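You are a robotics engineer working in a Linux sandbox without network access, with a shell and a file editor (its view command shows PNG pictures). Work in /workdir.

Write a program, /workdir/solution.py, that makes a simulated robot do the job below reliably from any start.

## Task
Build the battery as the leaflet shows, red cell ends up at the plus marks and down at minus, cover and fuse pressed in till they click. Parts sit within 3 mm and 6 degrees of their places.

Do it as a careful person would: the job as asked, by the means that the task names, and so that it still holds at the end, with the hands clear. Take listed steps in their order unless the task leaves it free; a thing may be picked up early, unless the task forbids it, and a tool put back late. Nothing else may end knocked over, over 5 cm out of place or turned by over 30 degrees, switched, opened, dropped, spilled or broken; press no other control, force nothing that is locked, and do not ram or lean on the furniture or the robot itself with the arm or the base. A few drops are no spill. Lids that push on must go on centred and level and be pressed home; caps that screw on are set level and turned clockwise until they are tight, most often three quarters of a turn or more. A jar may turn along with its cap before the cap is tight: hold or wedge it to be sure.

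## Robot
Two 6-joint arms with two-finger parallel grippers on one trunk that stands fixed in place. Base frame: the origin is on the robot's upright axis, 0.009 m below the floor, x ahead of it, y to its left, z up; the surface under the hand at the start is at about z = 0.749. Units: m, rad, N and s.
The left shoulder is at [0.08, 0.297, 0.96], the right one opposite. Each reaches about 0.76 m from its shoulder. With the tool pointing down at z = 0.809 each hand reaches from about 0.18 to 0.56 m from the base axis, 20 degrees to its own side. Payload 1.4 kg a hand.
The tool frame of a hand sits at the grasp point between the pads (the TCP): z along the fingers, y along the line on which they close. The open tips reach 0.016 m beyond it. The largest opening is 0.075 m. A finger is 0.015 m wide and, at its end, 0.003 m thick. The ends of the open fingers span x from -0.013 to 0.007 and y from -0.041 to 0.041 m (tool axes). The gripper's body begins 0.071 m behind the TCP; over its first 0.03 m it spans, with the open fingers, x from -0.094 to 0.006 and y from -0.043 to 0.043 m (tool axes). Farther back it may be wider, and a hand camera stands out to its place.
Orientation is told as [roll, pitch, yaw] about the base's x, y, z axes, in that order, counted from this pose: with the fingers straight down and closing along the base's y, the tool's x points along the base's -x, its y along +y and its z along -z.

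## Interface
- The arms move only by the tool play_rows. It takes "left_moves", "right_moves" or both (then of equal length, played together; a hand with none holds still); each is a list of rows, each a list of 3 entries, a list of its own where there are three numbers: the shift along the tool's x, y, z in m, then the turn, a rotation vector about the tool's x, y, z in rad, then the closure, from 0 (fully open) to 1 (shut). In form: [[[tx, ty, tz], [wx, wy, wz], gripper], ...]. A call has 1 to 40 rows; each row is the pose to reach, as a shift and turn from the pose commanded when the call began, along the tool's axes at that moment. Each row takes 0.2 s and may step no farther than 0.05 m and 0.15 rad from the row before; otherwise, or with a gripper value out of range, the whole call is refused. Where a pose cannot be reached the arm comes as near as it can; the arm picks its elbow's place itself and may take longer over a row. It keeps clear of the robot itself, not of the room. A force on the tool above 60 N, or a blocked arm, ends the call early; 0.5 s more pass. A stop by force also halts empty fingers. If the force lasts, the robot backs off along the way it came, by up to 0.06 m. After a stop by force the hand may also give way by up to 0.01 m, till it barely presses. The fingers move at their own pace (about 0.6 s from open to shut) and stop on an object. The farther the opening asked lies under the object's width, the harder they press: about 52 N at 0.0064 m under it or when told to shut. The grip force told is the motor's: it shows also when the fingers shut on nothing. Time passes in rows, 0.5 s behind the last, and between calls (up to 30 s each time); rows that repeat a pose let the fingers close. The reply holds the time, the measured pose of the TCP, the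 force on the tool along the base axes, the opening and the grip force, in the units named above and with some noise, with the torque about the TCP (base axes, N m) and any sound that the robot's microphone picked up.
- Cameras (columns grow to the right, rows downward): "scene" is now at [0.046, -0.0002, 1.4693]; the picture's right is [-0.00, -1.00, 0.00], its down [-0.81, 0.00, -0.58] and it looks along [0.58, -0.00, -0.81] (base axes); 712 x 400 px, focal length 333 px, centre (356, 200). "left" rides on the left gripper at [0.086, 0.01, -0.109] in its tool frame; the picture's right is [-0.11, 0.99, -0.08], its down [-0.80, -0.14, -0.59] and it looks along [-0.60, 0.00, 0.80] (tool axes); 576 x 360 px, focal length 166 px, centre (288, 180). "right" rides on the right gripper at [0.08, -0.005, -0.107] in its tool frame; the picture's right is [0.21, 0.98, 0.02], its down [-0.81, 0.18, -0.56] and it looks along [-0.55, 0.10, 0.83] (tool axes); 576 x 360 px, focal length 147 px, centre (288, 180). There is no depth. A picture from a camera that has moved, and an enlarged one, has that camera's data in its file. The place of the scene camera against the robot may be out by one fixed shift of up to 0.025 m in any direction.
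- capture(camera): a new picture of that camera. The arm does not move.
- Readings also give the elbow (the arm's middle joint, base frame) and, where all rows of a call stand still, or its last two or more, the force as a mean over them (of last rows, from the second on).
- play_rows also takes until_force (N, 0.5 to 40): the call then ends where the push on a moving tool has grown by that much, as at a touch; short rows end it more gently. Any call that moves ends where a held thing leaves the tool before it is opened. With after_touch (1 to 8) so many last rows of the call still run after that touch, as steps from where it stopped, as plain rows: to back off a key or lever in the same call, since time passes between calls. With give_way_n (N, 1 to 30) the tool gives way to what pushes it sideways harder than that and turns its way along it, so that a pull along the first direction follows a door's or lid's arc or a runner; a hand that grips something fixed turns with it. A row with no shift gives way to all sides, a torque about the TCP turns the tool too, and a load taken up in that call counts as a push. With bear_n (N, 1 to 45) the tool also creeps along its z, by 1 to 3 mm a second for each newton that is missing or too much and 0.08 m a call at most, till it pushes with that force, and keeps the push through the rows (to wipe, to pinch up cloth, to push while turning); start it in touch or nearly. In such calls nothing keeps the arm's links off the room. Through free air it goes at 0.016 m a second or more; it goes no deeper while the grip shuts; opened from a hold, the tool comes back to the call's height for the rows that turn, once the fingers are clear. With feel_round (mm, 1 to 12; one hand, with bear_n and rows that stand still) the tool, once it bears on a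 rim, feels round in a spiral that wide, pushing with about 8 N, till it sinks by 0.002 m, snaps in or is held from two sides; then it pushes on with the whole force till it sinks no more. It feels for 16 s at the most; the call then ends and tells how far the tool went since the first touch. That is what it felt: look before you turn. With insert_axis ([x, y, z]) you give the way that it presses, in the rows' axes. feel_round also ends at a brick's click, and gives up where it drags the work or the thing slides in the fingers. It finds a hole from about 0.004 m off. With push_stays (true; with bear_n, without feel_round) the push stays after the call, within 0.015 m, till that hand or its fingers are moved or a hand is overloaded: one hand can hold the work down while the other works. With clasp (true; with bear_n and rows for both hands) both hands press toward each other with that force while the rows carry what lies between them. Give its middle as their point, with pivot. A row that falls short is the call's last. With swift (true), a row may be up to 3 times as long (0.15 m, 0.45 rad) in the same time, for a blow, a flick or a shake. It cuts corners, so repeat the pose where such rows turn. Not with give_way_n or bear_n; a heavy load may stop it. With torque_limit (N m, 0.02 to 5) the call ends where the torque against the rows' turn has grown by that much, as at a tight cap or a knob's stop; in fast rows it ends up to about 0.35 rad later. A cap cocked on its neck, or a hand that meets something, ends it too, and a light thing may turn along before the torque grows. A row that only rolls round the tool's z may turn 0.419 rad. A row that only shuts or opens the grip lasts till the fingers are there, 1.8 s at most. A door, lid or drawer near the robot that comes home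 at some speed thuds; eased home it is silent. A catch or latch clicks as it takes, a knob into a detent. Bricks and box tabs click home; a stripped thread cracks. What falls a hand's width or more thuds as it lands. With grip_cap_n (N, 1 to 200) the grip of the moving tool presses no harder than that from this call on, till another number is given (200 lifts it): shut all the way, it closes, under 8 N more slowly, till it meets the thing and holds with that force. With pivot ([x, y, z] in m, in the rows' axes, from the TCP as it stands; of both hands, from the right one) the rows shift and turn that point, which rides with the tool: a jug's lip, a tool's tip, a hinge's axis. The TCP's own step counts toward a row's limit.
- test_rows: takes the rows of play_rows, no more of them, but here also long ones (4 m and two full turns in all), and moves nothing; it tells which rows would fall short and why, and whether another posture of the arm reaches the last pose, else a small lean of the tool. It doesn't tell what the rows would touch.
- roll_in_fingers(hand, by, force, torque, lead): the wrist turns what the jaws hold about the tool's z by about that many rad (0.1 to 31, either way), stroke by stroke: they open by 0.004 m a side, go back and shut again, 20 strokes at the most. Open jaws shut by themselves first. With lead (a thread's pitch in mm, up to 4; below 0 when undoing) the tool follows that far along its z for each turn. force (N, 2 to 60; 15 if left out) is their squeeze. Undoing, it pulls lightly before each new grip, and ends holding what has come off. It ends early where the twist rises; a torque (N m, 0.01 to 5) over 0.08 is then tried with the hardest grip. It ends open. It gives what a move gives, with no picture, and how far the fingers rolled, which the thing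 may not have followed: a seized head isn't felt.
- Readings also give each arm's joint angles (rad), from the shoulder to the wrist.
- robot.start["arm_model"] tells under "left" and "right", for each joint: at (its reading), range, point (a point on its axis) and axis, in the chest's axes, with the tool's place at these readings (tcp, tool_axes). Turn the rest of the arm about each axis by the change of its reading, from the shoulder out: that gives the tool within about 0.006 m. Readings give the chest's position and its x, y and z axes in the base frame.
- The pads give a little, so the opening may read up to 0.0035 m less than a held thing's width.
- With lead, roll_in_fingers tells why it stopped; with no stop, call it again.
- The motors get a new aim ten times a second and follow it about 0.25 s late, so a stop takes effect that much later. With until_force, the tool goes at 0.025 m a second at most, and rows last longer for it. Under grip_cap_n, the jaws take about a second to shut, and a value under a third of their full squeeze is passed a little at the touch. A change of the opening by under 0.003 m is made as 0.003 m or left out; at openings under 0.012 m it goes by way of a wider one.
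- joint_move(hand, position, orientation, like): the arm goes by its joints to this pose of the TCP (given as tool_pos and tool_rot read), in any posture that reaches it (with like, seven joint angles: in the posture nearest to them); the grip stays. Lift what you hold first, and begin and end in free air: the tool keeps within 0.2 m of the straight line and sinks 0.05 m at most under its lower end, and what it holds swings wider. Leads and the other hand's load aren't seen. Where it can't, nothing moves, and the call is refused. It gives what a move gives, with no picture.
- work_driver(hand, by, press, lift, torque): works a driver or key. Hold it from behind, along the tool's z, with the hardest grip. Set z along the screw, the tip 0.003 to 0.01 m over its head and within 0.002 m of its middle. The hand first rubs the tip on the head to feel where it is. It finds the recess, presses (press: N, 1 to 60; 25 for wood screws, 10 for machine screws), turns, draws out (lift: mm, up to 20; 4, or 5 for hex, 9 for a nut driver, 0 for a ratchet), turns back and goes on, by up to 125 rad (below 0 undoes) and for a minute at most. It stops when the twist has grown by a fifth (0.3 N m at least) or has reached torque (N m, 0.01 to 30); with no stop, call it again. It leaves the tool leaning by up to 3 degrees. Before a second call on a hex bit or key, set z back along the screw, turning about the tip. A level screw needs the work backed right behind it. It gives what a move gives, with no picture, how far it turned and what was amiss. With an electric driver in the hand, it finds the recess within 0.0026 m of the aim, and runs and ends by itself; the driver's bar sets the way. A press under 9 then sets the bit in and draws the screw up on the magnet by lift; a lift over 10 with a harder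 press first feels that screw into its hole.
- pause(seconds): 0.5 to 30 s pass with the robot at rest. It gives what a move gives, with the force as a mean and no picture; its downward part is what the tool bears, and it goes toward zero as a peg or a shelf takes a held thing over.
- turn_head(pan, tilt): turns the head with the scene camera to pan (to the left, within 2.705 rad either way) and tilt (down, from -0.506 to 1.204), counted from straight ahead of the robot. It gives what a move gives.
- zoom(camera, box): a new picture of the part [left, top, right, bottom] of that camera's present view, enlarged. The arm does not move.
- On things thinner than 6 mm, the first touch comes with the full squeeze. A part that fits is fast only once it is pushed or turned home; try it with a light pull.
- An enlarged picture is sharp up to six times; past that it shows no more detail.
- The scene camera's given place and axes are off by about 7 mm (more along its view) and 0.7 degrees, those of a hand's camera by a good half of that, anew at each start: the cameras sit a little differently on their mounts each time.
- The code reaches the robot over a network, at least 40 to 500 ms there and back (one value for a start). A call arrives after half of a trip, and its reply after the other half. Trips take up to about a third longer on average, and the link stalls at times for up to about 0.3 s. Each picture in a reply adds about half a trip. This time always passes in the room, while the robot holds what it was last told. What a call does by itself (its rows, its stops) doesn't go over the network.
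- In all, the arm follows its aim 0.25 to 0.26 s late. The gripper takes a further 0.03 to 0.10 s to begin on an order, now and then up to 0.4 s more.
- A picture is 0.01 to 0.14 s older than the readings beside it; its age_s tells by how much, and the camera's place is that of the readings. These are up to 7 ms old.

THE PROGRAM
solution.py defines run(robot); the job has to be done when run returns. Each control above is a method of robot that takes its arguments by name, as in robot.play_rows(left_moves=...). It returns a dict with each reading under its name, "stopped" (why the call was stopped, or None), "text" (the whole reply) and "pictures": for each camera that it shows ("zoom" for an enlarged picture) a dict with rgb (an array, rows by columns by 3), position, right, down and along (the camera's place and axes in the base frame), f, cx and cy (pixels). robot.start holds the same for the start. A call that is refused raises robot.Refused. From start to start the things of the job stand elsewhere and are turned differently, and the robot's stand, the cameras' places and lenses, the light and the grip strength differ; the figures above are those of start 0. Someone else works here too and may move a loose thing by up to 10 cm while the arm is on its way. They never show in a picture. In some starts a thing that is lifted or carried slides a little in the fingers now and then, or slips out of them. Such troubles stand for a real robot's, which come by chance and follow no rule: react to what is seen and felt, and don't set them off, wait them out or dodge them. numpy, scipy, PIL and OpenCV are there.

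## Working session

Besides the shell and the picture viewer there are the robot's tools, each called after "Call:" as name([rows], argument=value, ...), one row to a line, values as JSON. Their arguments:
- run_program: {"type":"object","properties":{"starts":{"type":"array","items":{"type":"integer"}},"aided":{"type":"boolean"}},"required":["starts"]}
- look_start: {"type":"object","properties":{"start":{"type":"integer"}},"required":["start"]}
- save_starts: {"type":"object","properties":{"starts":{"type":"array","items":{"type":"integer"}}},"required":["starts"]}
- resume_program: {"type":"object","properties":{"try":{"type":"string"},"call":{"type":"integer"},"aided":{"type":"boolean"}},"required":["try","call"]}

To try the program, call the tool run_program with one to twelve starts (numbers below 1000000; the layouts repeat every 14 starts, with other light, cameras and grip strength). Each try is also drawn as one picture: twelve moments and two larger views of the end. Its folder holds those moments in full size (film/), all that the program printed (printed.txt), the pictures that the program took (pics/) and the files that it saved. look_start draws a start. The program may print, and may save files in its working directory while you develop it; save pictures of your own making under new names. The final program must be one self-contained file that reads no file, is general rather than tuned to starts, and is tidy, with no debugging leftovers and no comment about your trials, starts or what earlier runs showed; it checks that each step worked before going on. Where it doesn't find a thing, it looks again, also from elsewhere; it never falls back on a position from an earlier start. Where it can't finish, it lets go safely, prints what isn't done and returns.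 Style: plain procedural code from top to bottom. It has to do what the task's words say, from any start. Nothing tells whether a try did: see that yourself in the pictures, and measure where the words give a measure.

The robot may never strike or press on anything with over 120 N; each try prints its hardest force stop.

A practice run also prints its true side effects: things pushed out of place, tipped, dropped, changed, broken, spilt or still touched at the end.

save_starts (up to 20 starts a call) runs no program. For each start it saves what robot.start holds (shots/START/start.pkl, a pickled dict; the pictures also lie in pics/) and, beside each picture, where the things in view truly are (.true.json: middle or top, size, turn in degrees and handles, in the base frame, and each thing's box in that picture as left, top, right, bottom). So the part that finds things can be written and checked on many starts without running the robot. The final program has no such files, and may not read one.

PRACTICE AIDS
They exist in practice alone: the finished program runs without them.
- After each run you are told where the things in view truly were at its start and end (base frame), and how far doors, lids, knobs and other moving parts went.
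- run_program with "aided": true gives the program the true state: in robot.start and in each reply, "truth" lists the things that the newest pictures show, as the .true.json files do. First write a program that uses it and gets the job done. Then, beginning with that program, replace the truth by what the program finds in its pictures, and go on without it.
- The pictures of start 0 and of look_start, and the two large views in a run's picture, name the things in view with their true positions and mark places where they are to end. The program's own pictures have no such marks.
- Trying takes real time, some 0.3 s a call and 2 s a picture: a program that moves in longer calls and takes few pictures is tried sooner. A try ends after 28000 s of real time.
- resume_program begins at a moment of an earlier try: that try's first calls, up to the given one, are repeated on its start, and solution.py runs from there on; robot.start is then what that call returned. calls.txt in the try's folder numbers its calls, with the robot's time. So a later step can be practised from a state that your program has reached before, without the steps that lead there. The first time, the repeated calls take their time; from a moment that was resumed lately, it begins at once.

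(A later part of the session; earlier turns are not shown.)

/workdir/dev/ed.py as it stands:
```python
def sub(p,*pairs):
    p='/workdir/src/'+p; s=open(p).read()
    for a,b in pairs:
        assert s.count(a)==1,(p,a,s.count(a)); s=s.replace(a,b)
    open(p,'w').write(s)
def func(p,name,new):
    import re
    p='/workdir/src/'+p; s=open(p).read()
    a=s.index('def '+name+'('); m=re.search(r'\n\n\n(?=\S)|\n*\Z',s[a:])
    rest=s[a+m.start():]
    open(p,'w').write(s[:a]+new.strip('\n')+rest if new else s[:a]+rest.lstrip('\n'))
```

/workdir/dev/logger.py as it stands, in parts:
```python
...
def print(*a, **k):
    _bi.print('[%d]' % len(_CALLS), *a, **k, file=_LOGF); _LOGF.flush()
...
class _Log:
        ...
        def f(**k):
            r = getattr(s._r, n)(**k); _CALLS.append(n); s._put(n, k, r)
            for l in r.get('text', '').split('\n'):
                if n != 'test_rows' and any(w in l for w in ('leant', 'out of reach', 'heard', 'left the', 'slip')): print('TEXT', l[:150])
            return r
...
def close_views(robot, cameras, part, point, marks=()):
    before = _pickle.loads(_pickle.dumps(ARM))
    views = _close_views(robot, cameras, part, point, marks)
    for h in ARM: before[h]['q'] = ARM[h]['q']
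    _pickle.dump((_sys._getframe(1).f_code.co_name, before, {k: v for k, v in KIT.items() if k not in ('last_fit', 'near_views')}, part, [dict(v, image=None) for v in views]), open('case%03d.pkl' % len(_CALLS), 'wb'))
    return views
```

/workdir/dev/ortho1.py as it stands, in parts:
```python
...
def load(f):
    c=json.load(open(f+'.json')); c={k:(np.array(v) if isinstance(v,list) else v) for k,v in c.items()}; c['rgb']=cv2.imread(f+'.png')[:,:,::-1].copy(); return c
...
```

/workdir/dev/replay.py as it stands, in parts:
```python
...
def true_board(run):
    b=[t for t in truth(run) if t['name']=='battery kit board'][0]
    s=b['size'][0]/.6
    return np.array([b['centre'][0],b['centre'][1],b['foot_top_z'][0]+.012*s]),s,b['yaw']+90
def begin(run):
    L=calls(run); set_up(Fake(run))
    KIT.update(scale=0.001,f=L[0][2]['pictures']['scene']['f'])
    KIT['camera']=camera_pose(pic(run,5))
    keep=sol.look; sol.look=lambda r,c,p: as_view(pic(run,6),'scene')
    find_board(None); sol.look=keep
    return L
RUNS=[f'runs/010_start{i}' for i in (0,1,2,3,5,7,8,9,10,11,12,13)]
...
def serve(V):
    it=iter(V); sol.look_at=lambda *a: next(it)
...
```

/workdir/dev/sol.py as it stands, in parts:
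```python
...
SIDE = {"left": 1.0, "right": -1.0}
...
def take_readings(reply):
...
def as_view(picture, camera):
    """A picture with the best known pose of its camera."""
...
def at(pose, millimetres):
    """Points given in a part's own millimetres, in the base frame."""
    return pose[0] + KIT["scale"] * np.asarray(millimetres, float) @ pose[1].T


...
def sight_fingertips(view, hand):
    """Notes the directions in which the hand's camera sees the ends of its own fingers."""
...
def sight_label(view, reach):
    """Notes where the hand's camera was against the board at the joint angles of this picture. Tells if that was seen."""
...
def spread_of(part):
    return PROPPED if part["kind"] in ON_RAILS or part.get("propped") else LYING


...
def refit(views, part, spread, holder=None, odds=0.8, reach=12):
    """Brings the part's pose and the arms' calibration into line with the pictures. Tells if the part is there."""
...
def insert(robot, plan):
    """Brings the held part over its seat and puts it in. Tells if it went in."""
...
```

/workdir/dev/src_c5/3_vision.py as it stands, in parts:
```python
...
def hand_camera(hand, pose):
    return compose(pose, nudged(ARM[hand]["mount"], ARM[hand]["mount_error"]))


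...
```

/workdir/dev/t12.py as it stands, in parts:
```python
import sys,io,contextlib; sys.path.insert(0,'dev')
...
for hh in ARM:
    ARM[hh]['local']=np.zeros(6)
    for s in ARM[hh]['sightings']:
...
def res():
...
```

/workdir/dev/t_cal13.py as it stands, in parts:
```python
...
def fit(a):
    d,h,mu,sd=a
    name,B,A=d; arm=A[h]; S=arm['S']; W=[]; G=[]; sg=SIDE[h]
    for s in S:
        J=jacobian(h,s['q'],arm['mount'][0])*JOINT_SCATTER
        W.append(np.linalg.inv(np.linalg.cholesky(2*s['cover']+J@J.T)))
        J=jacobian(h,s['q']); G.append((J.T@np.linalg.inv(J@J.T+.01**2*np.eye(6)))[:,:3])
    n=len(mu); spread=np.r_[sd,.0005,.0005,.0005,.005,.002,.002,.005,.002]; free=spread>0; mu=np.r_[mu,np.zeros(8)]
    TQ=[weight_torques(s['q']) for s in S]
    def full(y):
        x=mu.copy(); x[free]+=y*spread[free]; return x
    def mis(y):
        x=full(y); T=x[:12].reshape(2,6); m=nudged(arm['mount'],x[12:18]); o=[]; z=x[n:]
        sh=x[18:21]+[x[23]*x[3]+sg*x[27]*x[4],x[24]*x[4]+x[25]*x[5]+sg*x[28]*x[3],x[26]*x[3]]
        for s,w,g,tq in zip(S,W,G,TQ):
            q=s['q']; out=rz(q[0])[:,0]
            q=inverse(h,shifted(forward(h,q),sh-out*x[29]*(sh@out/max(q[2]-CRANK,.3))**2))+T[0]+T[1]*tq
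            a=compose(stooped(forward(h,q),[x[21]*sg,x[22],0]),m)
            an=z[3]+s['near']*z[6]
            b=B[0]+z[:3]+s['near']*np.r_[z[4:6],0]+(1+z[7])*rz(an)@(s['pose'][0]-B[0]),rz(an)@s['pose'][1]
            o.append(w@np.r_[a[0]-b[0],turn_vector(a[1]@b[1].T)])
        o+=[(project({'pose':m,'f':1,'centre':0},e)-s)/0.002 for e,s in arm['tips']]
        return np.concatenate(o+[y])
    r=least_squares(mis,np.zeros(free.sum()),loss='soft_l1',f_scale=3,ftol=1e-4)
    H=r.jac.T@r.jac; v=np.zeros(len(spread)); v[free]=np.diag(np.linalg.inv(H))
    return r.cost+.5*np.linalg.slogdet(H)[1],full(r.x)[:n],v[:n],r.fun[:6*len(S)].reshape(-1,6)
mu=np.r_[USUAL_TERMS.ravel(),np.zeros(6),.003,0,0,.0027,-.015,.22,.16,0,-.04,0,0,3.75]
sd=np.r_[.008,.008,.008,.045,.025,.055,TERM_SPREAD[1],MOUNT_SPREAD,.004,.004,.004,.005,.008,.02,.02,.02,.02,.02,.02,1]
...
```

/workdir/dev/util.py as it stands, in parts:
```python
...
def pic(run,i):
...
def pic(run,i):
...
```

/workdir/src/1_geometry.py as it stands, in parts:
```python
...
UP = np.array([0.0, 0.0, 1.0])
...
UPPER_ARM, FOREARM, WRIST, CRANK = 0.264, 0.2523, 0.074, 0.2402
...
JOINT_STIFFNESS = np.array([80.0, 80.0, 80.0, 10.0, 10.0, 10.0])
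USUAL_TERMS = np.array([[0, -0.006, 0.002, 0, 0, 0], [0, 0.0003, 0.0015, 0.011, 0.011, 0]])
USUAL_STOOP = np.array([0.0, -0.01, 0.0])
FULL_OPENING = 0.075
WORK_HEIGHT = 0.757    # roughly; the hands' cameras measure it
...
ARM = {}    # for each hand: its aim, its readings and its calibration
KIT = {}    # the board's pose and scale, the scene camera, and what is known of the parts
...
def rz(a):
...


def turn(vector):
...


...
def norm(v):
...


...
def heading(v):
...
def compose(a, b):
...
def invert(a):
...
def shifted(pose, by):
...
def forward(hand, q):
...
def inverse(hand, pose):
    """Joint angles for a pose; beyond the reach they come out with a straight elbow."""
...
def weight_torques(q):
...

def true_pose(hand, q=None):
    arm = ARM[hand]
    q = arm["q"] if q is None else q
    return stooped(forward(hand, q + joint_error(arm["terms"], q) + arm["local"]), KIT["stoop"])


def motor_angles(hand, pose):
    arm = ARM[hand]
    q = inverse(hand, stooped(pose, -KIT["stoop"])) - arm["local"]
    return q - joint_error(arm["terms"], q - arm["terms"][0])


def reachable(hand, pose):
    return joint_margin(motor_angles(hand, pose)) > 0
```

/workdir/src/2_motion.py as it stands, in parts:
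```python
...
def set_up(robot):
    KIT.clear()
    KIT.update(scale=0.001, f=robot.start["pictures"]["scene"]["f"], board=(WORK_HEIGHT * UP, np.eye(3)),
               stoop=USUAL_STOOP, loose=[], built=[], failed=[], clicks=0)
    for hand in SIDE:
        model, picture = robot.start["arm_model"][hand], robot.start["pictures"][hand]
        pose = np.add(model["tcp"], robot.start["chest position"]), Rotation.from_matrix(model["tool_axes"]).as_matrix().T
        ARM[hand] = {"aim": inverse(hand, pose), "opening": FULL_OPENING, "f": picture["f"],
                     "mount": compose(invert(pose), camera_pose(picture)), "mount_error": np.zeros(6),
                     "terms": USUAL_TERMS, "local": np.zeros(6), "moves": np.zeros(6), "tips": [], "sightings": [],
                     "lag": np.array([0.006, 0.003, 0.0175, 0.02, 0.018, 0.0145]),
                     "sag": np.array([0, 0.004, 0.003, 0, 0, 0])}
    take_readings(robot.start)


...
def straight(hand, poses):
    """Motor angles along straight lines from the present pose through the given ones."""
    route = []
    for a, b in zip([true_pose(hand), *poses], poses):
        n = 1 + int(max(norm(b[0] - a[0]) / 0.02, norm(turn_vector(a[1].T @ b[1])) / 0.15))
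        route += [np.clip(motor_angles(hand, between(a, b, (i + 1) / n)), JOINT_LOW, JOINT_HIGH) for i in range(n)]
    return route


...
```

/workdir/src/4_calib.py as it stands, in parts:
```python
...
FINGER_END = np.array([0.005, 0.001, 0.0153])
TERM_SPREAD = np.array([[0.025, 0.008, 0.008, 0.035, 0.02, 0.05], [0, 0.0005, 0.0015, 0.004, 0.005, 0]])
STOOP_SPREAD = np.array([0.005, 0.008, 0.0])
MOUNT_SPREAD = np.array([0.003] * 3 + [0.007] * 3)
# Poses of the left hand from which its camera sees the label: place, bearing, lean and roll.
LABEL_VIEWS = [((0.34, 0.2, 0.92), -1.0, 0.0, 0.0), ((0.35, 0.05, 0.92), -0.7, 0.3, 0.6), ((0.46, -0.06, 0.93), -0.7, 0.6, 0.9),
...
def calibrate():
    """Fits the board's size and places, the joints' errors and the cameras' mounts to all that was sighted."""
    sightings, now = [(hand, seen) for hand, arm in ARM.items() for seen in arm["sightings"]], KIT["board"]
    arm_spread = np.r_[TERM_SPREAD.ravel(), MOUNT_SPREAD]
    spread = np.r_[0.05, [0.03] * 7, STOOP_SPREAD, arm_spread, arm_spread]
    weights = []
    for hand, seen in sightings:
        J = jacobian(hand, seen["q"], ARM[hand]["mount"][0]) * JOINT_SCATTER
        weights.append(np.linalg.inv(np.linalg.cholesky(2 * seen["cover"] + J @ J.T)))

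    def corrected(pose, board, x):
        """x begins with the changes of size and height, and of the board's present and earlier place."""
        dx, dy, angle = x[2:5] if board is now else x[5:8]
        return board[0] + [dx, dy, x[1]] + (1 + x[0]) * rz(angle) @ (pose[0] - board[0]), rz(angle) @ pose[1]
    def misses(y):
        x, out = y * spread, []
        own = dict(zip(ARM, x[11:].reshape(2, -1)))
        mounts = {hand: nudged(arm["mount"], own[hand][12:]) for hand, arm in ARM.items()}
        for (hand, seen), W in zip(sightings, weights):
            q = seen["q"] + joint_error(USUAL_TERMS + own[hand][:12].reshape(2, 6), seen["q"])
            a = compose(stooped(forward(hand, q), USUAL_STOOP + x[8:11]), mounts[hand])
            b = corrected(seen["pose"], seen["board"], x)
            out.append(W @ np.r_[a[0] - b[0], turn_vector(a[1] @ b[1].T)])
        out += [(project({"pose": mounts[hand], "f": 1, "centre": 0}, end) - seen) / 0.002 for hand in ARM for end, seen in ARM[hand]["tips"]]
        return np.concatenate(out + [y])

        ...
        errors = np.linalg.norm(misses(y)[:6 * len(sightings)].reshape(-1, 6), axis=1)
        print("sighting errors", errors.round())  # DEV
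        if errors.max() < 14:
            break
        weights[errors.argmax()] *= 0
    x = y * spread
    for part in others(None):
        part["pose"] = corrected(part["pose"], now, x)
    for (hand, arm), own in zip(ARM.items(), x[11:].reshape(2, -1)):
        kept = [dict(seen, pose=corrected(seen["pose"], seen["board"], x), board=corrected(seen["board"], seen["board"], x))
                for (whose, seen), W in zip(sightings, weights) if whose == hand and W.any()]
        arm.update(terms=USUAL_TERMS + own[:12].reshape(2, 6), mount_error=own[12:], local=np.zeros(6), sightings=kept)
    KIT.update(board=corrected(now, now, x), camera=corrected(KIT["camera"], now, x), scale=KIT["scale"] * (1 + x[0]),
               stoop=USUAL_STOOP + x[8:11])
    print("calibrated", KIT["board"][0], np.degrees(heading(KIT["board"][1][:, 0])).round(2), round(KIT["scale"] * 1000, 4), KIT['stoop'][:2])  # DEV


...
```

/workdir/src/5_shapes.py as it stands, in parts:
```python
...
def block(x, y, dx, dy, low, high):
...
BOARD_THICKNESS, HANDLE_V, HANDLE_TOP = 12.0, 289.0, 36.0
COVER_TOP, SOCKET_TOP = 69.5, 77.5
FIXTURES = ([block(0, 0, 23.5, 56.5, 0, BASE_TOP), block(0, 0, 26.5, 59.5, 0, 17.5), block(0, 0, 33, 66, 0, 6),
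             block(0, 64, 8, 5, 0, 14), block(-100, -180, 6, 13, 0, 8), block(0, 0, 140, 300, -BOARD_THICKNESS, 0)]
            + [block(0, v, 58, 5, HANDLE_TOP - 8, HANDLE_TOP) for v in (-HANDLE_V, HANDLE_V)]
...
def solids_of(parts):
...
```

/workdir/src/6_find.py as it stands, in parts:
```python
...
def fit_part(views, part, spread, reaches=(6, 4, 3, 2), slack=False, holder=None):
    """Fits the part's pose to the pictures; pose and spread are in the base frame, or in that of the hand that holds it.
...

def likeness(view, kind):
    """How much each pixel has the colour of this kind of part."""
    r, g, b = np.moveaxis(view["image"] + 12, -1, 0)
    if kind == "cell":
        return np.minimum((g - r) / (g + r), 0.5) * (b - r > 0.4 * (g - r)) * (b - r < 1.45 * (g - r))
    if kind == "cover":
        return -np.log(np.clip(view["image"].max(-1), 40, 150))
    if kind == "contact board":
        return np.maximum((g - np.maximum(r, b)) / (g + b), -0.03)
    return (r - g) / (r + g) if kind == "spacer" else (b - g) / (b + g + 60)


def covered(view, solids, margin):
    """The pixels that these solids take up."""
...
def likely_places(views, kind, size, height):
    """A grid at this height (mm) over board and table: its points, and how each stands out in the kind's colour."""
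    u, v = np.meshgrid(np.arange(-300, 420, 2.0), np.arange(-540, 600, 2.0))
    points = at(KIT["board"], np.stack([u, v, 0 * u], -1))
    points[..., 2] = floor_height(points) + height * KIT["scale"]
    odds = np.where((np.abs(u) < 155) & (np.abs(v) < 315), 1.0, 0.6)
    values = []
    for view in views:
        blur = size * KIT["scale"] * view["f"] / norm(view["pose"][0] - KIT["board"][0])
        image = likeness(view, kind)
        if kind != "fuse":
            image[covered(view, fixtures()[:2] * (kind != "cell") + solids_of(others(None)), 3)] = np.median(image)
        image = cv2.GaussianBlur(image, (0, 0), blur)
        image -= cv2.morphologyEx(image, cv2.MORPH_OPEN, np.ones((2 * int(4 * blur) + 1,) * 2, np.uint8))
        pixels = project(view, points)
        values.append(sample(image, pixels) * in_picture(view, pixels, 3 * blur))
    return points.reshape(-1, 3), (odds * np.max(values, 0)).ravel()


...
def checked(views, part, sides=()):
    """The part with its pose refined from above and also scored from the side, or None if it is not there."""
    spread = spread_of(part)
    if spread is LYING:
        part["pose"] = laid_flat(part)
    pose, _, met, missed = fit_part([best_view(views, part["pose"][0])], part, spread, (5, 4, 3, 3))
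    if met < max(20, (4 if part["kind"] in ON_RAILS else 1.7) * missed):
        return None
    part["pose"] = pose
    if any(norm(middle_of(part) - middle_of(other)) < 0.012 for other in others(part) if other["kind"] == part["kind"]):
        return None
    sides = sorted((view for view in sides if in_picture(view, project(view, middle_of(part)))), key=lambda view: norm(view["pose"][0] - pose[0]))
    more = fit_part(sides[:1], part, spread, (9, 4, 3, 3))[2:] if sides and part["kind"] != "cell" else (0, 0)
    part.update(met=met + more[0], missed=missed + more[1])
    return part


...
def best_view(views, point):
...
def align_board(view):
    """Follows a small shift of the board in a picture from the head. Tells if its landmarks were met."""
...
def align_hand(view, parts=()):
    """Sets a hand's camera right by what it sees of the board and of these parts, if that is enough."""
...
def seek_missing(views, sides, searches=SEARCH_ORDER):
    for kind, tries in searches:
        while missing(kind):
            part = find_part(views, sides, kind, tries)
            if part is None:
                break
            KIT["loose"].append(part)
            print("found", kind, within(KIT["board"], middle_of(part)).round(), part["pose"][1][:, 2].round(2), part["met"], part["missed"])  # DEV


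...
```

```bash
cd /workdir && python3 - <<'E'
s=open('dev/t_cal13.py').read()
s=s.replace(".005,.002]; free",".005,.002,.005]; free").replace("np.zeros(8)","np.zeros(9)").replace("np.r_[z[4:6],0]","np.r_[z[4:6],z[8]]").replace("full(r.x)[:n],v[:n]","full(r.x),np.sqrt(v)*spread")
s=s[:s.index("mu=np.r_[USUAL")]+"""
mu=np.r_[0,1.5,3.8,0,0,0, 0,.6,2,9,16,0, [0]*6, 4.1,0,-.4, 2.6,-15, 222,160,0,-41,0,0,3900]/1000
sd=np.r_[4,1,1,45,25,55, [0]*6, 3,3,3,5,5,5, 1.5,2,1, 3,10, [0]*7]/1000
for d in D:
  for h in SIDE:
    if d[0][:3]=='028':
        r=fit((d,h,mu,sd)); print(d[0],h,(r[1][[21,22,-2,-1]]*1000).round(1),(r[2][[21,22,-2,-1]]*1000).round(1))
"""
open('dev/t_cal14.py','w').write(s)
E
python3 dev/t_cal14.py
```

```text
028_start1 left [  4.3 -12.4  -3.    0.1] [1.3 1.8 1.1 0.4]
028_start1 right [  3.5 -11.5  -3.2   0.1] [1.2 1.6 1.1 0.4]
028_start4 left [  2.2 -10.5  -3.8  -0.4] [1.2 1.6 1.1 0.4]
028_start4 right [  2.2 -16.8  -3.    0.6] [1.4 2.  1.3 0.5]
```

```bash
cd /workdir && cp -r src dev/src_c6
cat > dev/x.py <<'E'
from ed import *
sub('1_geometry.py',("""USUAL_TERMS = np.array([[0, -0.006, 0.002, 0, 0, 0], [0, 0.0003, 0.0015, 0.011, 0.011, 0]])
USUAL_STOOP = np.array([0.0, -0.01, 0.0])
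""","""JOINT_DROOP = np.array([0, 0.0015, 0.0038, 0, 0, 0])
JOINT_GIVE = np.array([0, 0.0006, 0.002, 0.009, 0.016, 0])
"""))
func('1_geometry.py','joint_error','''
def joint_error(q, errors):
    """How far the links lie from the motors' readings: the errors of the zeros, and the give under weight."""
    return errors[:6] + JOINT_DROOP + JOINT_GIVE * weight_torques(q)


def reading_shift(q, errors):
    """The readings make up for most of the shift that the wrist's zeros cause, though less as the elbow straightens."""
    shift, out = errors[6:9] + [0.004 + 0.222 * errors[3], 0.16 * errors[4], -0.041 * errors[3]], rz(q[0])[:, 0]
    return shift - 3.9 * out * (shift @ out / max(q[2] - CRANK, 0.3)) ** 2
''')
func('1_geometry.py','stooped','''
def stooped(hand, pose, way=1):
    """The pose with the tilt of the arm's mount added, or taken off."""
    return compose((0.96 * UP, turn((0.0026 * SIDE[hand] * way, -0.014 * way, 0))), shifted(pose, -0.96 * UP))


def link_pose(hand, q, errors):
    links = inverse(hand, shifted(forward(hand, q), reading_shift(q, errors))) + joint_error(q, errors)
    return stooped(hand, forward(hand, links))
''')
func('1_geometry.py','true_pose','''
def true_pose(hand, q=None):
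    """Where the tool is at these readings of the motors, or at the present ones."""
    arm = ARM[hand]
    return link_pose(hand, (arm["q"] if q is None else q) + arm["local"], arm["errors"])
''')
func('1_geometry.py','motor_angles','''
def motor_angles(hand, pose):
    errors = ARM[hand]["errors"]
    q = inverse(hand, stooped(hand, pose, -1))
    if q[2] < CRANK + 0.01:
        return q
    pose = forward(hand, q - joint_error(q - errors[:6], errors))
    for _ in range(2):
        q = inverse(hand, shifted(pose, -reading_shift(q, errors)))
    return q - ARM[hand]["local"]
''')
sub('2_motion.py',("stoop=USUAL_STOOP, ",""),('''"mount_error": np.zeros(6),
                     "terms": USUAL_TERMS, "local"''','''"errors": np.zeros(15),
                     "local"'''))
sub('3_vision.py',('ARM[hand]["mount_error"]','ARM[hand]["errors"][9:]'))
sub('4_calib.py',("""TERM_SPREAD = np.array([[0.025, 0.008, 0.008, 0.035, 0.02, 0.05], [0, 0.0005, 0.0015, 0.004, 0.005, 0]])
STOOP_SPREAD = np.array([0.005, 0.008, 0.0])
MOUNT_SPREAD = np.array([0.003] * 3 + [0.007] * 3)
""","""# The likely sizes of an arm's errors: its joints' zeros, a shift of its readings, and the shift and turn of its camera.
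ARM_SPREAD = np.array([0.004, 0.001, 0.0015, 0.045, 0.025, 0.055] + [0.0015, 0.002, 0.0007] + [0.003] * 3 + [0.007] * 3)
"""),
("""    arm_spread = np.r_[TERM_SPREAD.ravel(), MOUNT_SPREAD]
    spread = np.r_[0.05, [0.03] * 7, STOOP_SPREAD, arm_spread, arm_spread]
""","""    spread = np.r_[0.05, [0.03] * 7, ARM_SPREAD, ARM_SPREAD]
"""),
("own = dict(zip(ARM, x[11:]","own = dict(zip(ARM, x[8:]"),("own[hand][12:]","own[hand][9:]"),
("""            q = seen["q"] + joint_error(USUAL_TERMS + own[hand][:12].reshape(2, 6), seen["q"])
            a = compose(stooped(forward(hand, q), USUAL_STOOP + x[8:11]), mounts[hand])
""","""            a = compose(link_pose(hand, seen["q"], own[hand]), mounts[hand])
"""),
("zip(ARM.items(), x[11:]","zip(ARM.items(), x[8:]"),
("terms=USUAL_TERMS + own[:12].reshape(2, 6), mount_error=own[12:], ","errors=own, "),
("""* (1 + x[0]),
               stoop=USUAL_STOOP + x[8:11])""","* (1 + x[0]))"),
("KIT['stoop'][:2])","*[(arm['errors'] * 1000).round().astype(int) for arm in ARM.values()])"))
E
cd dev && python3 x.py && cd .. && ./build.sh && cat > dev/t15.py <<'E'
import sys,io,contextlib; sys.path.insert(0,'dev')
from replay import *
from multiprocessing import Pool
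def upgrade():
    for hh in ARM:
        ARM[hh]['errors']=np.zeros(15)
        for s in ARM[hh]['sightings']:
            if s['board'][0][0]<.47:
                s['pose']=compose(KIT['board'],compose(invert(s['board']),s['pose'])); s['board']=KIT['board']
    calibrate()
def one(a):
    run,n=a; o=io.StringIO()
    who,a,k,part,V=pickle.load(open(f'{run}/case{n:03d}.pkl','rb'));ARM.update(a);KIT.clear();KIT.update(k)
    for i,v in enumerate(V): v['image']=cv2.GaussianBlur(pic(run,n-len(V)+1+i)['rgb'].astype(np.float32),(0,0),.8)
    h=V[1]['camera']
    with contextlib.redirect_stdout(o):
        upgrade()
        V[0]['pose']=KIT['camera']; V[1]['pose']=hand_camera(h,true_pose(h,V[1]['q']))
        serve(V);p0=true_pose(h); back=(true_pose(h,motor_angles(h,p0))[0]-p0[0])*1000; o.truncate(0); o.seek(0)
        V=close_views(None,('scene',h),part,None,KIT['loose']); ok=refit(V,part,spread_of(part))
    return f"{n} s={KIT['scale']*1000:.4f} {h[0]} {ok} {o.getvalue().split('] [')[0][4:]} q{ARM[h]['q'][1:3].round(1)} d{((true_pose(h)[0]-p0[0])*1000).round(1)} {norm(back):.1f}"
if __name__=='__main__':
  J=[(r,n) for r in ('runs/028_start4','runs/028_start1') for n in [int(f[-7:-4]) for f in sorted(glob.glob(r+'/case*.pkl')) if pickle.load(open(f,'rb'))[0]=='take'] if n<602 and (r[-1]=='4' or n<470)]
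  with Pool(2) as p: print('\n'.join(p.map(one,J)))
E
python3 dev/t15.py
```

```text
51 s=1.0275 r True fuse s59/73 s87/91 r56/73 r16/16 moved [-0. -0. -0. q[0.7 1.6] d[-6.6 15.4 -0.7] 0.1
123 s=1.0280 l True cell s36/37 s253/260 l57/90 l320/325 moved [-0.3  0.2  0.3 q[0.5 1.8] d[ 0.1 -0.3  0.5] 0.1
154 s=1.0280 l True cell s19/19 s119/121 l60/90 l270/287 moved [-0.3 -0.1  0.3 q[0.4 1.9] d[-0.5 -0.6  1.5] 0.1
185 s=1.0280 l True cell s41/42 s303/343 l60/62 l314/318 moved [-1.2 -0.2  0.7 q[0.5 1.8] d[0.5 0.3 0.4] 0.1
220 s=1.0280 l True cell s33/41 s162/183 l62/62 l136/149 moved [-1.1 -0.2  0.5 q[0.2 2.1] d[ 1.5 -0.6 -0.4] 0.1
250 s=1.0280 l True cell s36/44 s100/138 l45/62 l188/203 moved [-0.8 -0.2  0.2 q[0.2 2.1] d[-0.1  0.9  0.7] 0.1
286 s=1.0280 l True cell s60/79 s33/34 l66/86 l80/84 moved [-0.9 -0.1  0.2 q[0.2 2.1] d[ 0.2  0.5 -1.3] 0.1
318 s=1.0280 l True cell s48/63 s17/32 l62/70 l19/36 moved [-0.6 -0.1  0.5 q[0.3 2. ] d[ 2.1  0.5 -2.8] 0.1
351 s=1.0280 l True cell s58/74 s23/24 l57/81 l13/14 moved [-0.5  0.1  0.1 q[-0.   2.4] d[ 0.6  0.3 -1.8] 0.1
381 s=1.0280 l True cell s41/47 s159/162 l61/62 l142/153 moved [-1.1 -0.4  0.4 q[0.3 2. ] d[ 0.5  0.5 -0.4] 0.1
414 s=1.0280 l True cell s36/54 s25/25 l75/90 l29/29 moved [-0.3  0.2  0.1 q[-0.1  2.4] d[ 0.3  0.4 -1.6] 0.1
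431 s=1.0280 l True cell s63/74 s28/28 l66/89 l104/106 moved [-0.5  0.1  0.2 q[0.1 2.3] d[ 0.   0.7 -0.3] 0.1
467 s=1.0280 r True spacer s93/101 s91/114 r178/182 r34/35 moved [-0.3  0.1  0.3 q[0.5 1.8] d[0.3 0.1 0.8] 0.1
500 s=1.0280 r True contact board s172/181 s81/109 r170/206 r0/0 moved [ 0.5 -0.3 -0.6 q[0.8 1.5] d[ 3.1 -1.  -5.8] 0.1
531 s=1.0280 l True cover s56/83 s34/55 l129/133 l26/26 moved [0.4 0.1 0.  q[1. 1.] d[-7.  -1.2 -0.3] 0.5
550 s=1.0280 l True cover s36/48 s33/53 l100/101 l0/0 moved [ 0.6  0.6 -0.  q[1.1 0.7] d[-8.5 -2.1  0.3] 0.6
569 s=1.0280 l True cover s50/72 s36/49 l118/131 l35/35 moved [1.1 0.  0.1 q[1. 1.] d[-7.5 -1.6 -0.5] 0.8
578 s=1.0280 l True cover s49/72 s37/49 l119/131 l35/35 moved [1.  0.  0.1 q[1. 1.] d[-7.6 -1.7 -0.5] 1.0
587 s=1.0280 l True cover s38/51 s34/46 l93/101 l0/6 moved [-0.1  1.5  0.1 q[1.2 0.6] d[-5.9 -4.7 -0. ] 1.4
601 s=1.0280 l True cover s153/204 s53/65 l134/140 l0/0 moved [ 0.2  0.1 -0.3 q[0.9 1. ] d[-6.4  1.3  0.1] 0.7
107 s=0.9488 r True cell s52/67 s187/205 r71/90 r316/339 moved [-0.3  0.1  0.5 q[0.5 1.7] d[-0.8 -0.   0.2] 0.1
141 s=0.9488 r True cell s33/47 s50/53 r53/70 r293/315 moved [-0.7 -0.2  0.4 q[0.6 1.6] d[-0.8  0.1 -0.4] 0.1
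174 s=0.9488 r True cell s84/91 s279/288 r83/90 r163/200 moved [-0.6  0.2  0.8 q[0.9 1. ] d[-0.8 -0.5 -0.4] 0.1
209 s=0.9488 l True cell s27/29 s221/268 l56/62 l328/342 moved [0.2 0.2 0.4 q[0.4 2. ] d[1.4 0.6 0.4] 0.1
243 s=0.9488 r True cell s80/90 s43/43 r64/89 r41/54 moved [-0.5 -0.   0.3 q[0.8 1.2] d[-0.8 -0.1 -0.7] 0.1
274 s=0.9488 l True cell s41/56 s88/109 l56/70 l272/299 moved [0.1 0.1 0.2 q[0.4 1.8] d[ 0.7  0.4 -0.4] 0.1
307 s=0.9488 l True cell s43/53 s46/62 l59/70 l260/283 moved [-0.5 -0.1  0.3 q[0.3 2.1] d[ 1.3 -0.4 -0.7] 0.1
341 s=0.9488 r True cell s22/31 s13/13 r69/84 r8/8 moved [-0.8 -0.4  0.  q[1.  0.9] d[-0.7 -1.  -1. ] 0.1
370 s=0.9488 r True cell s44/44 s37/37 r54/62 r32/35 moved [-0.8 -0.1  0.2 q[0.7 1.4] d[-0.2 -0.8 -0.7] 0.1
403 s=0.9488 r True cell s77/88 s19/19 r63/90 r14/14 moved [-0.4  0.2  0.  q[0.9 1. ] d[-0.5 -1.5 -0.6] 0.1
439 s=0.9488 r True spacer s50/50 s197/250 r181/182 r44/58 moved [-2.5  1.5  4.4 q[0.5 1.9] d[-1.3 -0.4 -0.6] 0.1
```

```bash
cd /workdir && sed -i "s/    ARM\[hh\]\['local'\]=np.zeros(6)/    ARM[hh]['local']=np.zeros(6);ARM[hh]['errors']=np.zeros(15)/" dev/t12.py && python3 - <<'E'
s=open('/workdir/dev/t12.py').read()
s=s[:s.index("a=res()")]+"""C={id(s['q']):s['cover'] for hh in ARM for s in ARM[hh]['sightings']}
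for hh in ARM:
    for s in ARM[hh]['sightings']:
        if 'n' in s: s['cover']=np.eye(6)
calibrate(); a=res()
for hh in ARM:
    for s in ARM[hh]['sightings']: s['cover']=C[id(s['q'])]
calibrate(); b=res()
for s,x,y in zip(ARM[h]['sightings'],a,b):
    if s['q'][2]<1.4: print(s.get('n','-'),s['q'].round(2),s['q'][1:4].sum().round(2),*[v.round().astype(int) for v in (*x,*y)])
"""
open('/workdir/dev/t12.py','w').write(s)
E
python3 dev/t12.py runs/028_start4 left; python3 -c "
import sys; sys.path.insert(0,'dev')
from t15 import *
print(one(('runs/028_start4',531)))"
```

```text
sighting errors [2. 2. 2. 3. 2. 1. 3. 2. 1. 3. 3. 3. 0. 0. 0. 0. 0. 0. 0. 0. 0. 0. 0. 0. 0. 0. 0. 0. 0. 0. 0. 0. 0. 0. 0. 2. 2. 2. 2. 3. 1. 2. 1. 3. 1. 2. 1. 0. 0.]
calibrated [ 0.4183 -0.0078  0.7502] 2.12 1.028 [ -5  -1   0 103 -26 -38   0   2   0  -2  -3  -1   3  -6  -1] [  3   0   0 -17 -11  85   1  -3   0   3  -2   1   0 -15   8]
sighting errors [1. 3. 3. 4. 2. 1. 2. 2. 2. 4. 3. 3. 2. 2. 2. 2. 3. 4. 5. 2. 3. 1. 2. 4. 4. 2. 4. 7. 1. 2. 2. 2. 3. 6. 6. 2. 2. 2. 2. 3. 1. 2. 1. 3. 1. 2. 1. 2. 3.]
calibrated [ 0.4183 -0.0078  0.7503] 2.12 1.0283 [ -9   0   0 103 -25 -45   2  -3   0  -1  -2  -1   4  -7   1] [  3   0   0 -18 -11  85   1  -8   0   3  -2   1   0 -14   8]
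- [-0.69  0.6   1.37  0.57  0.01 -0.89] 2.54 [1 1 1] [-6  1  0] [2 2 1] [-4  0  0]
132 [-0.68  0.72  1.13  1.01  0.04  0.1 ] 2.86 [-2  0  0] [-2 -6  0] [0 0 0] [-1 -6  0]
136 [-0.68  0.78  1.25  0.83  0.04  0.1 ] 2.86 [-2 -1  1] [ 0 -3 -2] [-1 -1  0] [ 1 -4 -2]
163 [-0.75  0.89  0.84  1.13  0.03  0.03] 2.86 [-4 -1  0] [ 0 13 -1] [-2 -2 -1] [ 1 13 -1]
167 [-0.74  0.96  0.94  0.97  0.03  0.04] 2.86 [-5 -1  2] [5 3 1] [-3 -1  2] [7 2 0]
194 [-0.67  0.65  1.24  1.02  0.16  0.89] 2.92 [1 2 1] [ 5 -2  2] [2 1 0] [ 5 -4  2]
198 [-0.68  0.71  1.37  0.84  0.15  0.88] 2.92 [0 1 1] [-1  0 -1] [1 0 0] [-1 -2 -1]
229 [-0.69  0.64  1.27  0.88  0.29  0.84] 2.79 [2 2 0] [1 3 0] [3 1 0] [1 1 1]
233 [-0.71  0.72  1.36  0.72  0.25  0.83] 2.81 [1 1 1] [-5  4 -3] [1 0 1] [-4  2 -3]
260 [-0.8   0.96  0.7   1.21  0.15  0.75] 2.87 [-5  0  1] [-2  2  3] [-2 -2  0] [-2  1  3]
264 [-0.8   0.99  0.83  1.02  0.14  0.74] 2.84 [-6 -1 -2] [-8 11 -6] [-4 -3 -2] [-8  9 -6]
295 [-0.68  0.79  1.    1.25  0.03  0.1 ] 3.03 [-1  0  0] [0 1 3] [1 0 0] [1 0 3]
332 [-0.76  0.77  1.23  0.87  0.03  0.02] 2.87 [-1  1  1] [ 3 -8  0] [0 1 1] [ 4 -8  0]
360 [-0.82  0.91  0.75  1.19  0.02 -0.04] 2.86 [-4  1  0] [-6  3  0] [-1  0  0] [-5  2  0]
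390 [-0.72  0.87  0.86  1.31  0.03  0.06] 3.03 [-2 -2  1] [12  8  4] [ 0 -2  0] [13  7  3]
394 [-0.72  0.95  0.92  1.17  0.03  0.06] 3.05 [-5 -2  1] [ 8 13 -4] [-3 -2  0] [ 9 13 -4]
444 [-0.7   1.1   0.68  1.27  0.06 -0.69] 3.05 [-6 -2 -1] [ 3 26  7] [-2 -3 -1] [ 4 26  6]
531 s=1.0280 l True cover s56/83 s34/55 l129/133 l26/26 moved [0.4 0.1 0.  q[1. 1.] d[-7.  -1.2 -0.3] 0.5
```

View /workdir/a.png

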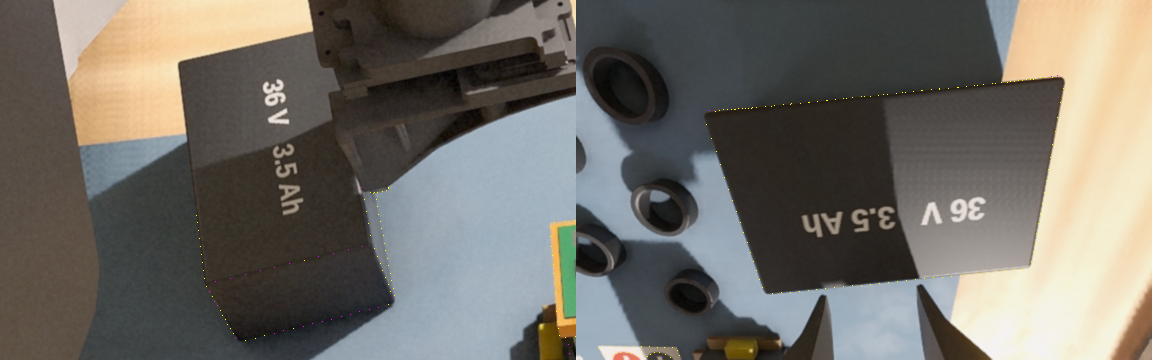

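```bash
cd /workdir && python3 - <<'E'
s=open('dev/t_cal13.py').read()
s=s.replace("d,h,mu,sd=a","d,h,mu,sd,form=a; form=eval('lambda sh,out,b,r:'+form)").replace("sh-out*x[29]*(sh@out/max(q[2]-CRANK,.3))**2","form(sh,out,q[2]-CRANK,sh@out)")
s=s[:s.index("mu=np.r_[USUAL")]+"""
mu=np.r_[0,1.5,3.8,0,0,0, 0,.6,2,9,16,0, [0]*6, 4.1,0,-.4, 2.6,-14, 222,160,0,-41,0,0,3900]/1000
sd=np.r_[4,1,1.5,45,25,55, [0]*6, 3,3,3,5,5,5, 2.5,2,1, 0,0, [0]*7]/1000
J=[(d,h) for d in D for h in SIDE]
F=['sh','sh-out*3.9*(r/b)**2','sh-out*7*(r/b)**2','sh-out*r*.2/(b*b+.2)','sh*(1-.1/(b*b+.1))','sh*(1-.2/(b*b+.2))','sh*min(1,b*.02/abs(r))','sh*min(1,b*.015/abs(r))','sh/(1+(r/b/.05)**2)','sh/(1+(r/b/.035)**2)']
with Pool(2) as p:
  for f in F:
    R=np.array([r[0] for r in p.map(fit,[(d,h,mu,sd,f) for d,h in J])])
    print(f,R.sum().round(),R[:24].sum().round(),R[24:].round().astype(int))
"""
open('dev/t_cal14.py','w').write(s)
E
python3 dev/t_cal14.py
```

```text
multiprocessing.pool.RemoteTraceback: 
"""
Traceback (most recent call last):
  File "/workdir/dev/t_cal14.py", line 29, in fit
    r=least_squares(mis,np.zeros(free.sum()),loss='soft_l1',f_scale=3,ftol=1e-4)
  File "/workdir/dev/t_cal14.py", line 23, in mis
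    a=compose(stooped(forward(h,q),[x[21]*sg,x[22],0]),m)
              ~~~~~~~^^^^^^^^^^^^^^^^^^^^^^^^^^^^^^^^^
  File "/workdir/dev/sol.py", line 164, in stooped
    return compose((0.96 * UP, turn((0.0026 * SIDE[hand] * way, -0.014 * way, 0))), shifted(pose, -0.96 * UP))
                                              ~~~~^^^^^^
TypeError: unhashable type: 'numpy.ndarray'
"""

The above exception was the direct cause of the following exception:

Traceback (most recent call last):
  File "/workdir/dev/t_cal14.py", line 39, in <module>
    R=np.array([r[0] for r in p.map(fit,[(d,h,mu,sd,f) for d,h in J])])
                              ~~~~~^^^^^^^^^^^^^^^^^^^^^^^^^^^^^^^^^^
TypeError: unhashable type: 'numpy.ndarray'
```

```bash
cd /workdir && sed -i 's/stooped(forward(h,q),\[x\[21\]\*sg,x\[22\],0\])/stooped(h,forward(h,q))/' dev/t_cal14.py && python3 dev/t_cal14.py 2>&1 | tail -12
```

```text
sh 2232.0 1135.0 [120 131 174  51  38  88 284  72  71  68]
sh-out*3.9*(r/b)**2 2122.0 1136.0 [119 131 142  51  38  88 206  72  71  68]
sh-out*7*(r/b)**2 2133.0 1140.0 [119 130 146  51  38  89 209  72  71  67]
sh-out*r*.2/(b*b+.2) 2139.0 1141.0 [121 131 145  50  39  91 206  73  74  68]
sh*(1-.1/(b*b+.1)) 2116.0 1138.0 [132 131 136  50  40  89 190  72  75  64]
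sh*(1-.2/(b*b+.2)) 2122.0 1147.0 [136 132 136  50  43  90 177  73  75  63]
sh*min(1,b*.02/abs(r)) 2096.0 1142.0 [120 131 144  51  38  88 172  72  71  68]
sh*min(1,b*.015/abs(r)) 2155.0 1172.0 [120 131 151  51  38  88 193  72  71  68]
sh/(1+(r/b/.05)**2) 2100.0 1150.0 [121 131 134  51  38  88 177  72  71  65]
sh/(1+(r/b/.035)**2) 2156.0 1174.0 [122 131 142  51  39  89 203  72  72  63]
```

```bash
cd /workdir && cat > dev/x.py <<'E'
from ed import *
func('1_geometry.py','reading_shift','''
def reading_shift(q, errors):
    """The readings make up for most of the shift that the wrist's zeros cause, though less as the elbow straightens."""
    shift = errors[6:9] + [0.004 + 0.228 * errors[3], 0.16 * errors[4], -0.041 * errors[3]]
    return shift / (1 + (20 * shift @ rz(q[0])[:, 0] / max(q[2] - CRANK, 0.3)) ** 2)
''')
func('6_find.py','likeness','''
def likeness(colours, kind):
    """How much these colours are like that of this kind of part."""
    r, g, b = np.moveaxis(colours + 12, -1, 0)
    if kind == "cell":
        return np.minimum((g - r) / (g + r), 0.5) * (b - r > 0.4 * (g - r)) * (b - r < 1.45 * (g - r))
    if kind == "cover":
        return -np.log(np.clip(colours.max(-1), 40, 150))
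    if kind == "contact board":
        return np.maximum((g - np.maximum(r, b)) / (g + b), -0.03)
    return (r - g) / (r + g) if kind == "spacer" else (b - g) / (b + g + 60)


def usual_likeness(view, solid, kind):
    """The likeness of the colour that prevails where the solid is seen."""
    colours = view["image"][covered(view, [solid], 0)]
    return np.percentile(likeness(colours[::1 + len(colours) // 2000], kind), 60) if len(colours) else 0.0
''')
sub('6_find.py',("""        image = likeness(view, kind)
        if kind != "fuse":
""","""        image = likeness(view["image"], kind)
        if kind == "fuse":
            image = np.maximum(image, np.float32(usual_likeness(views[0], at(KIT["board"], BOARD), kind)))
        else:
"""),
("""    part["pose"] = pose
    if any(norm""","""    part["pose"] = pose
    kind = part["kind"]
    excess = usual_likeness(view, solids_of([part])[0], kind) - usual_likeness(views[0], at(KIT["board"], BOARD), kind)
    part["excess"] = excess  # DEV
    if excess < {"fuse": 0.04, "cover": 0.25}.get(kind, -1):
        return None
    if any(norm"""),
("""    pose, _, met, missed = fit_part([best_view(views, part["pose"][0])], part""","""    view = best_view(views, part["pose"][0])
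    pose, _, met, missed = fit_part([view], part"""),
('part["met"], part["missed"])  # DEV','part["met"], part["missed"], round(part["excess"], 2))  # DEV'))
sub('5_shapes.py',("FIXTURES = (","BOARD = block(0, 0, 140, 300, -BOARD_THICKNESS, 0)\nFIXTURES = ("),("block(0, 0, 140, 300, -BOARD_THICKNESS, 0)]","BOARD]"))
E
cd dev && python3 x.py && cd .. && ./build.sh && cat > dev/mk_scenes.py <<'E'
from replay import *
from multiprocessing import Pool
def one(run):
    sol.print=lambda *a: None
    L=begin(run);first={};views=[]
    for i,c in enumerate(L):
        if 'left_width' in c[2]: take_readings(c[2])
        if c[0]=='zoom' and c[1]['camera']!='scene' and i not in (12,14):
            h=c[1]['camera'];first[h]=first.get(h,0)+1
            if first[h] in (2,3): sight_fingertips(as_view(pic(run,i),h),h)
            else: views.append(as_view(pic(run,i),h))
    for reach in (90,40):
        for a in ARM.values(): a['sightings']=[]
        seen=[sight_label(v,reach) for v in views]; calibrate()
    take_readings(L[4][2])
    V=[as_view(pic(run,i),L[i][1]['camera']) for i in (8,7,9,12,14)]
    ok=align_board(V[0]); align_hand(V[3]); align_hand(V[4])
    for v in V: v['image']=v['image'].astype(np.float16)
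    KIT.pop('last_fit');pickle.dump((ARM,KIT,V),open(run+'/scene.pkl','wb')); p,s,yaw=true_board(run)
    print(run,[len(a['sightings']) for a in ARM.values()],ok,round(KIT['scale']*1000/s,4),((KIT['board'][0]-p)*1000).round(1),round(np.degrees(heading(KIT['board'][1][:,0]))-yaw,1),flush=True)
with Pool(2) as p: p.map(one,RUNS,1)
E
time python3 dev/mk_scenes.py
```

```text
runs/010_start0 [8, 9] True 0.9963 [ 0.  -0.3  0.2] -0.2
runs/010_start1 [8, 9] True 0.9975 [-0.   1.1  0.6] 0.2
runs/010_start2 [8, 9] True 0.9991 [-1.2  2.3 -0.2] 0.2
runs/010_start3 [8, 10] True 0.9998 [ 0.8 -1.5 -0.3] -0.1
runs/010_start5 [8, 10] True 1.0014 [ 1.1 -2.8  0.1] 0.0
runs/010_start7 [8, 10] True 1.0006 [ 0.9 -1.7 -0.3] 0.0
runs/010_start8 [9, 9] True 1.0002 [ 0.  -0.2 -0.3] 0.2
runs/010_start9 [8, 10] True 1.0002 [ 2.1 -3.  -0.3] 0.3
runs/010_start10 [9, 10] True 0.9993 [-2.9 -2.9  0.6] -0.2
runs/010_start11 [8, 10] True 1.0018 [ 0.7  1.8 -0.6] -0.4
runs/010_start12 [8, 8] True 0.9998 [ 1.1 -0.3  0.1] -0.2
runs/010_start13 [8, 9] True 0.9989 [-1.  -2.4  0.5] -0.2
real	1m13.623s
user	2m18.092s
sys	0m1.870s
```

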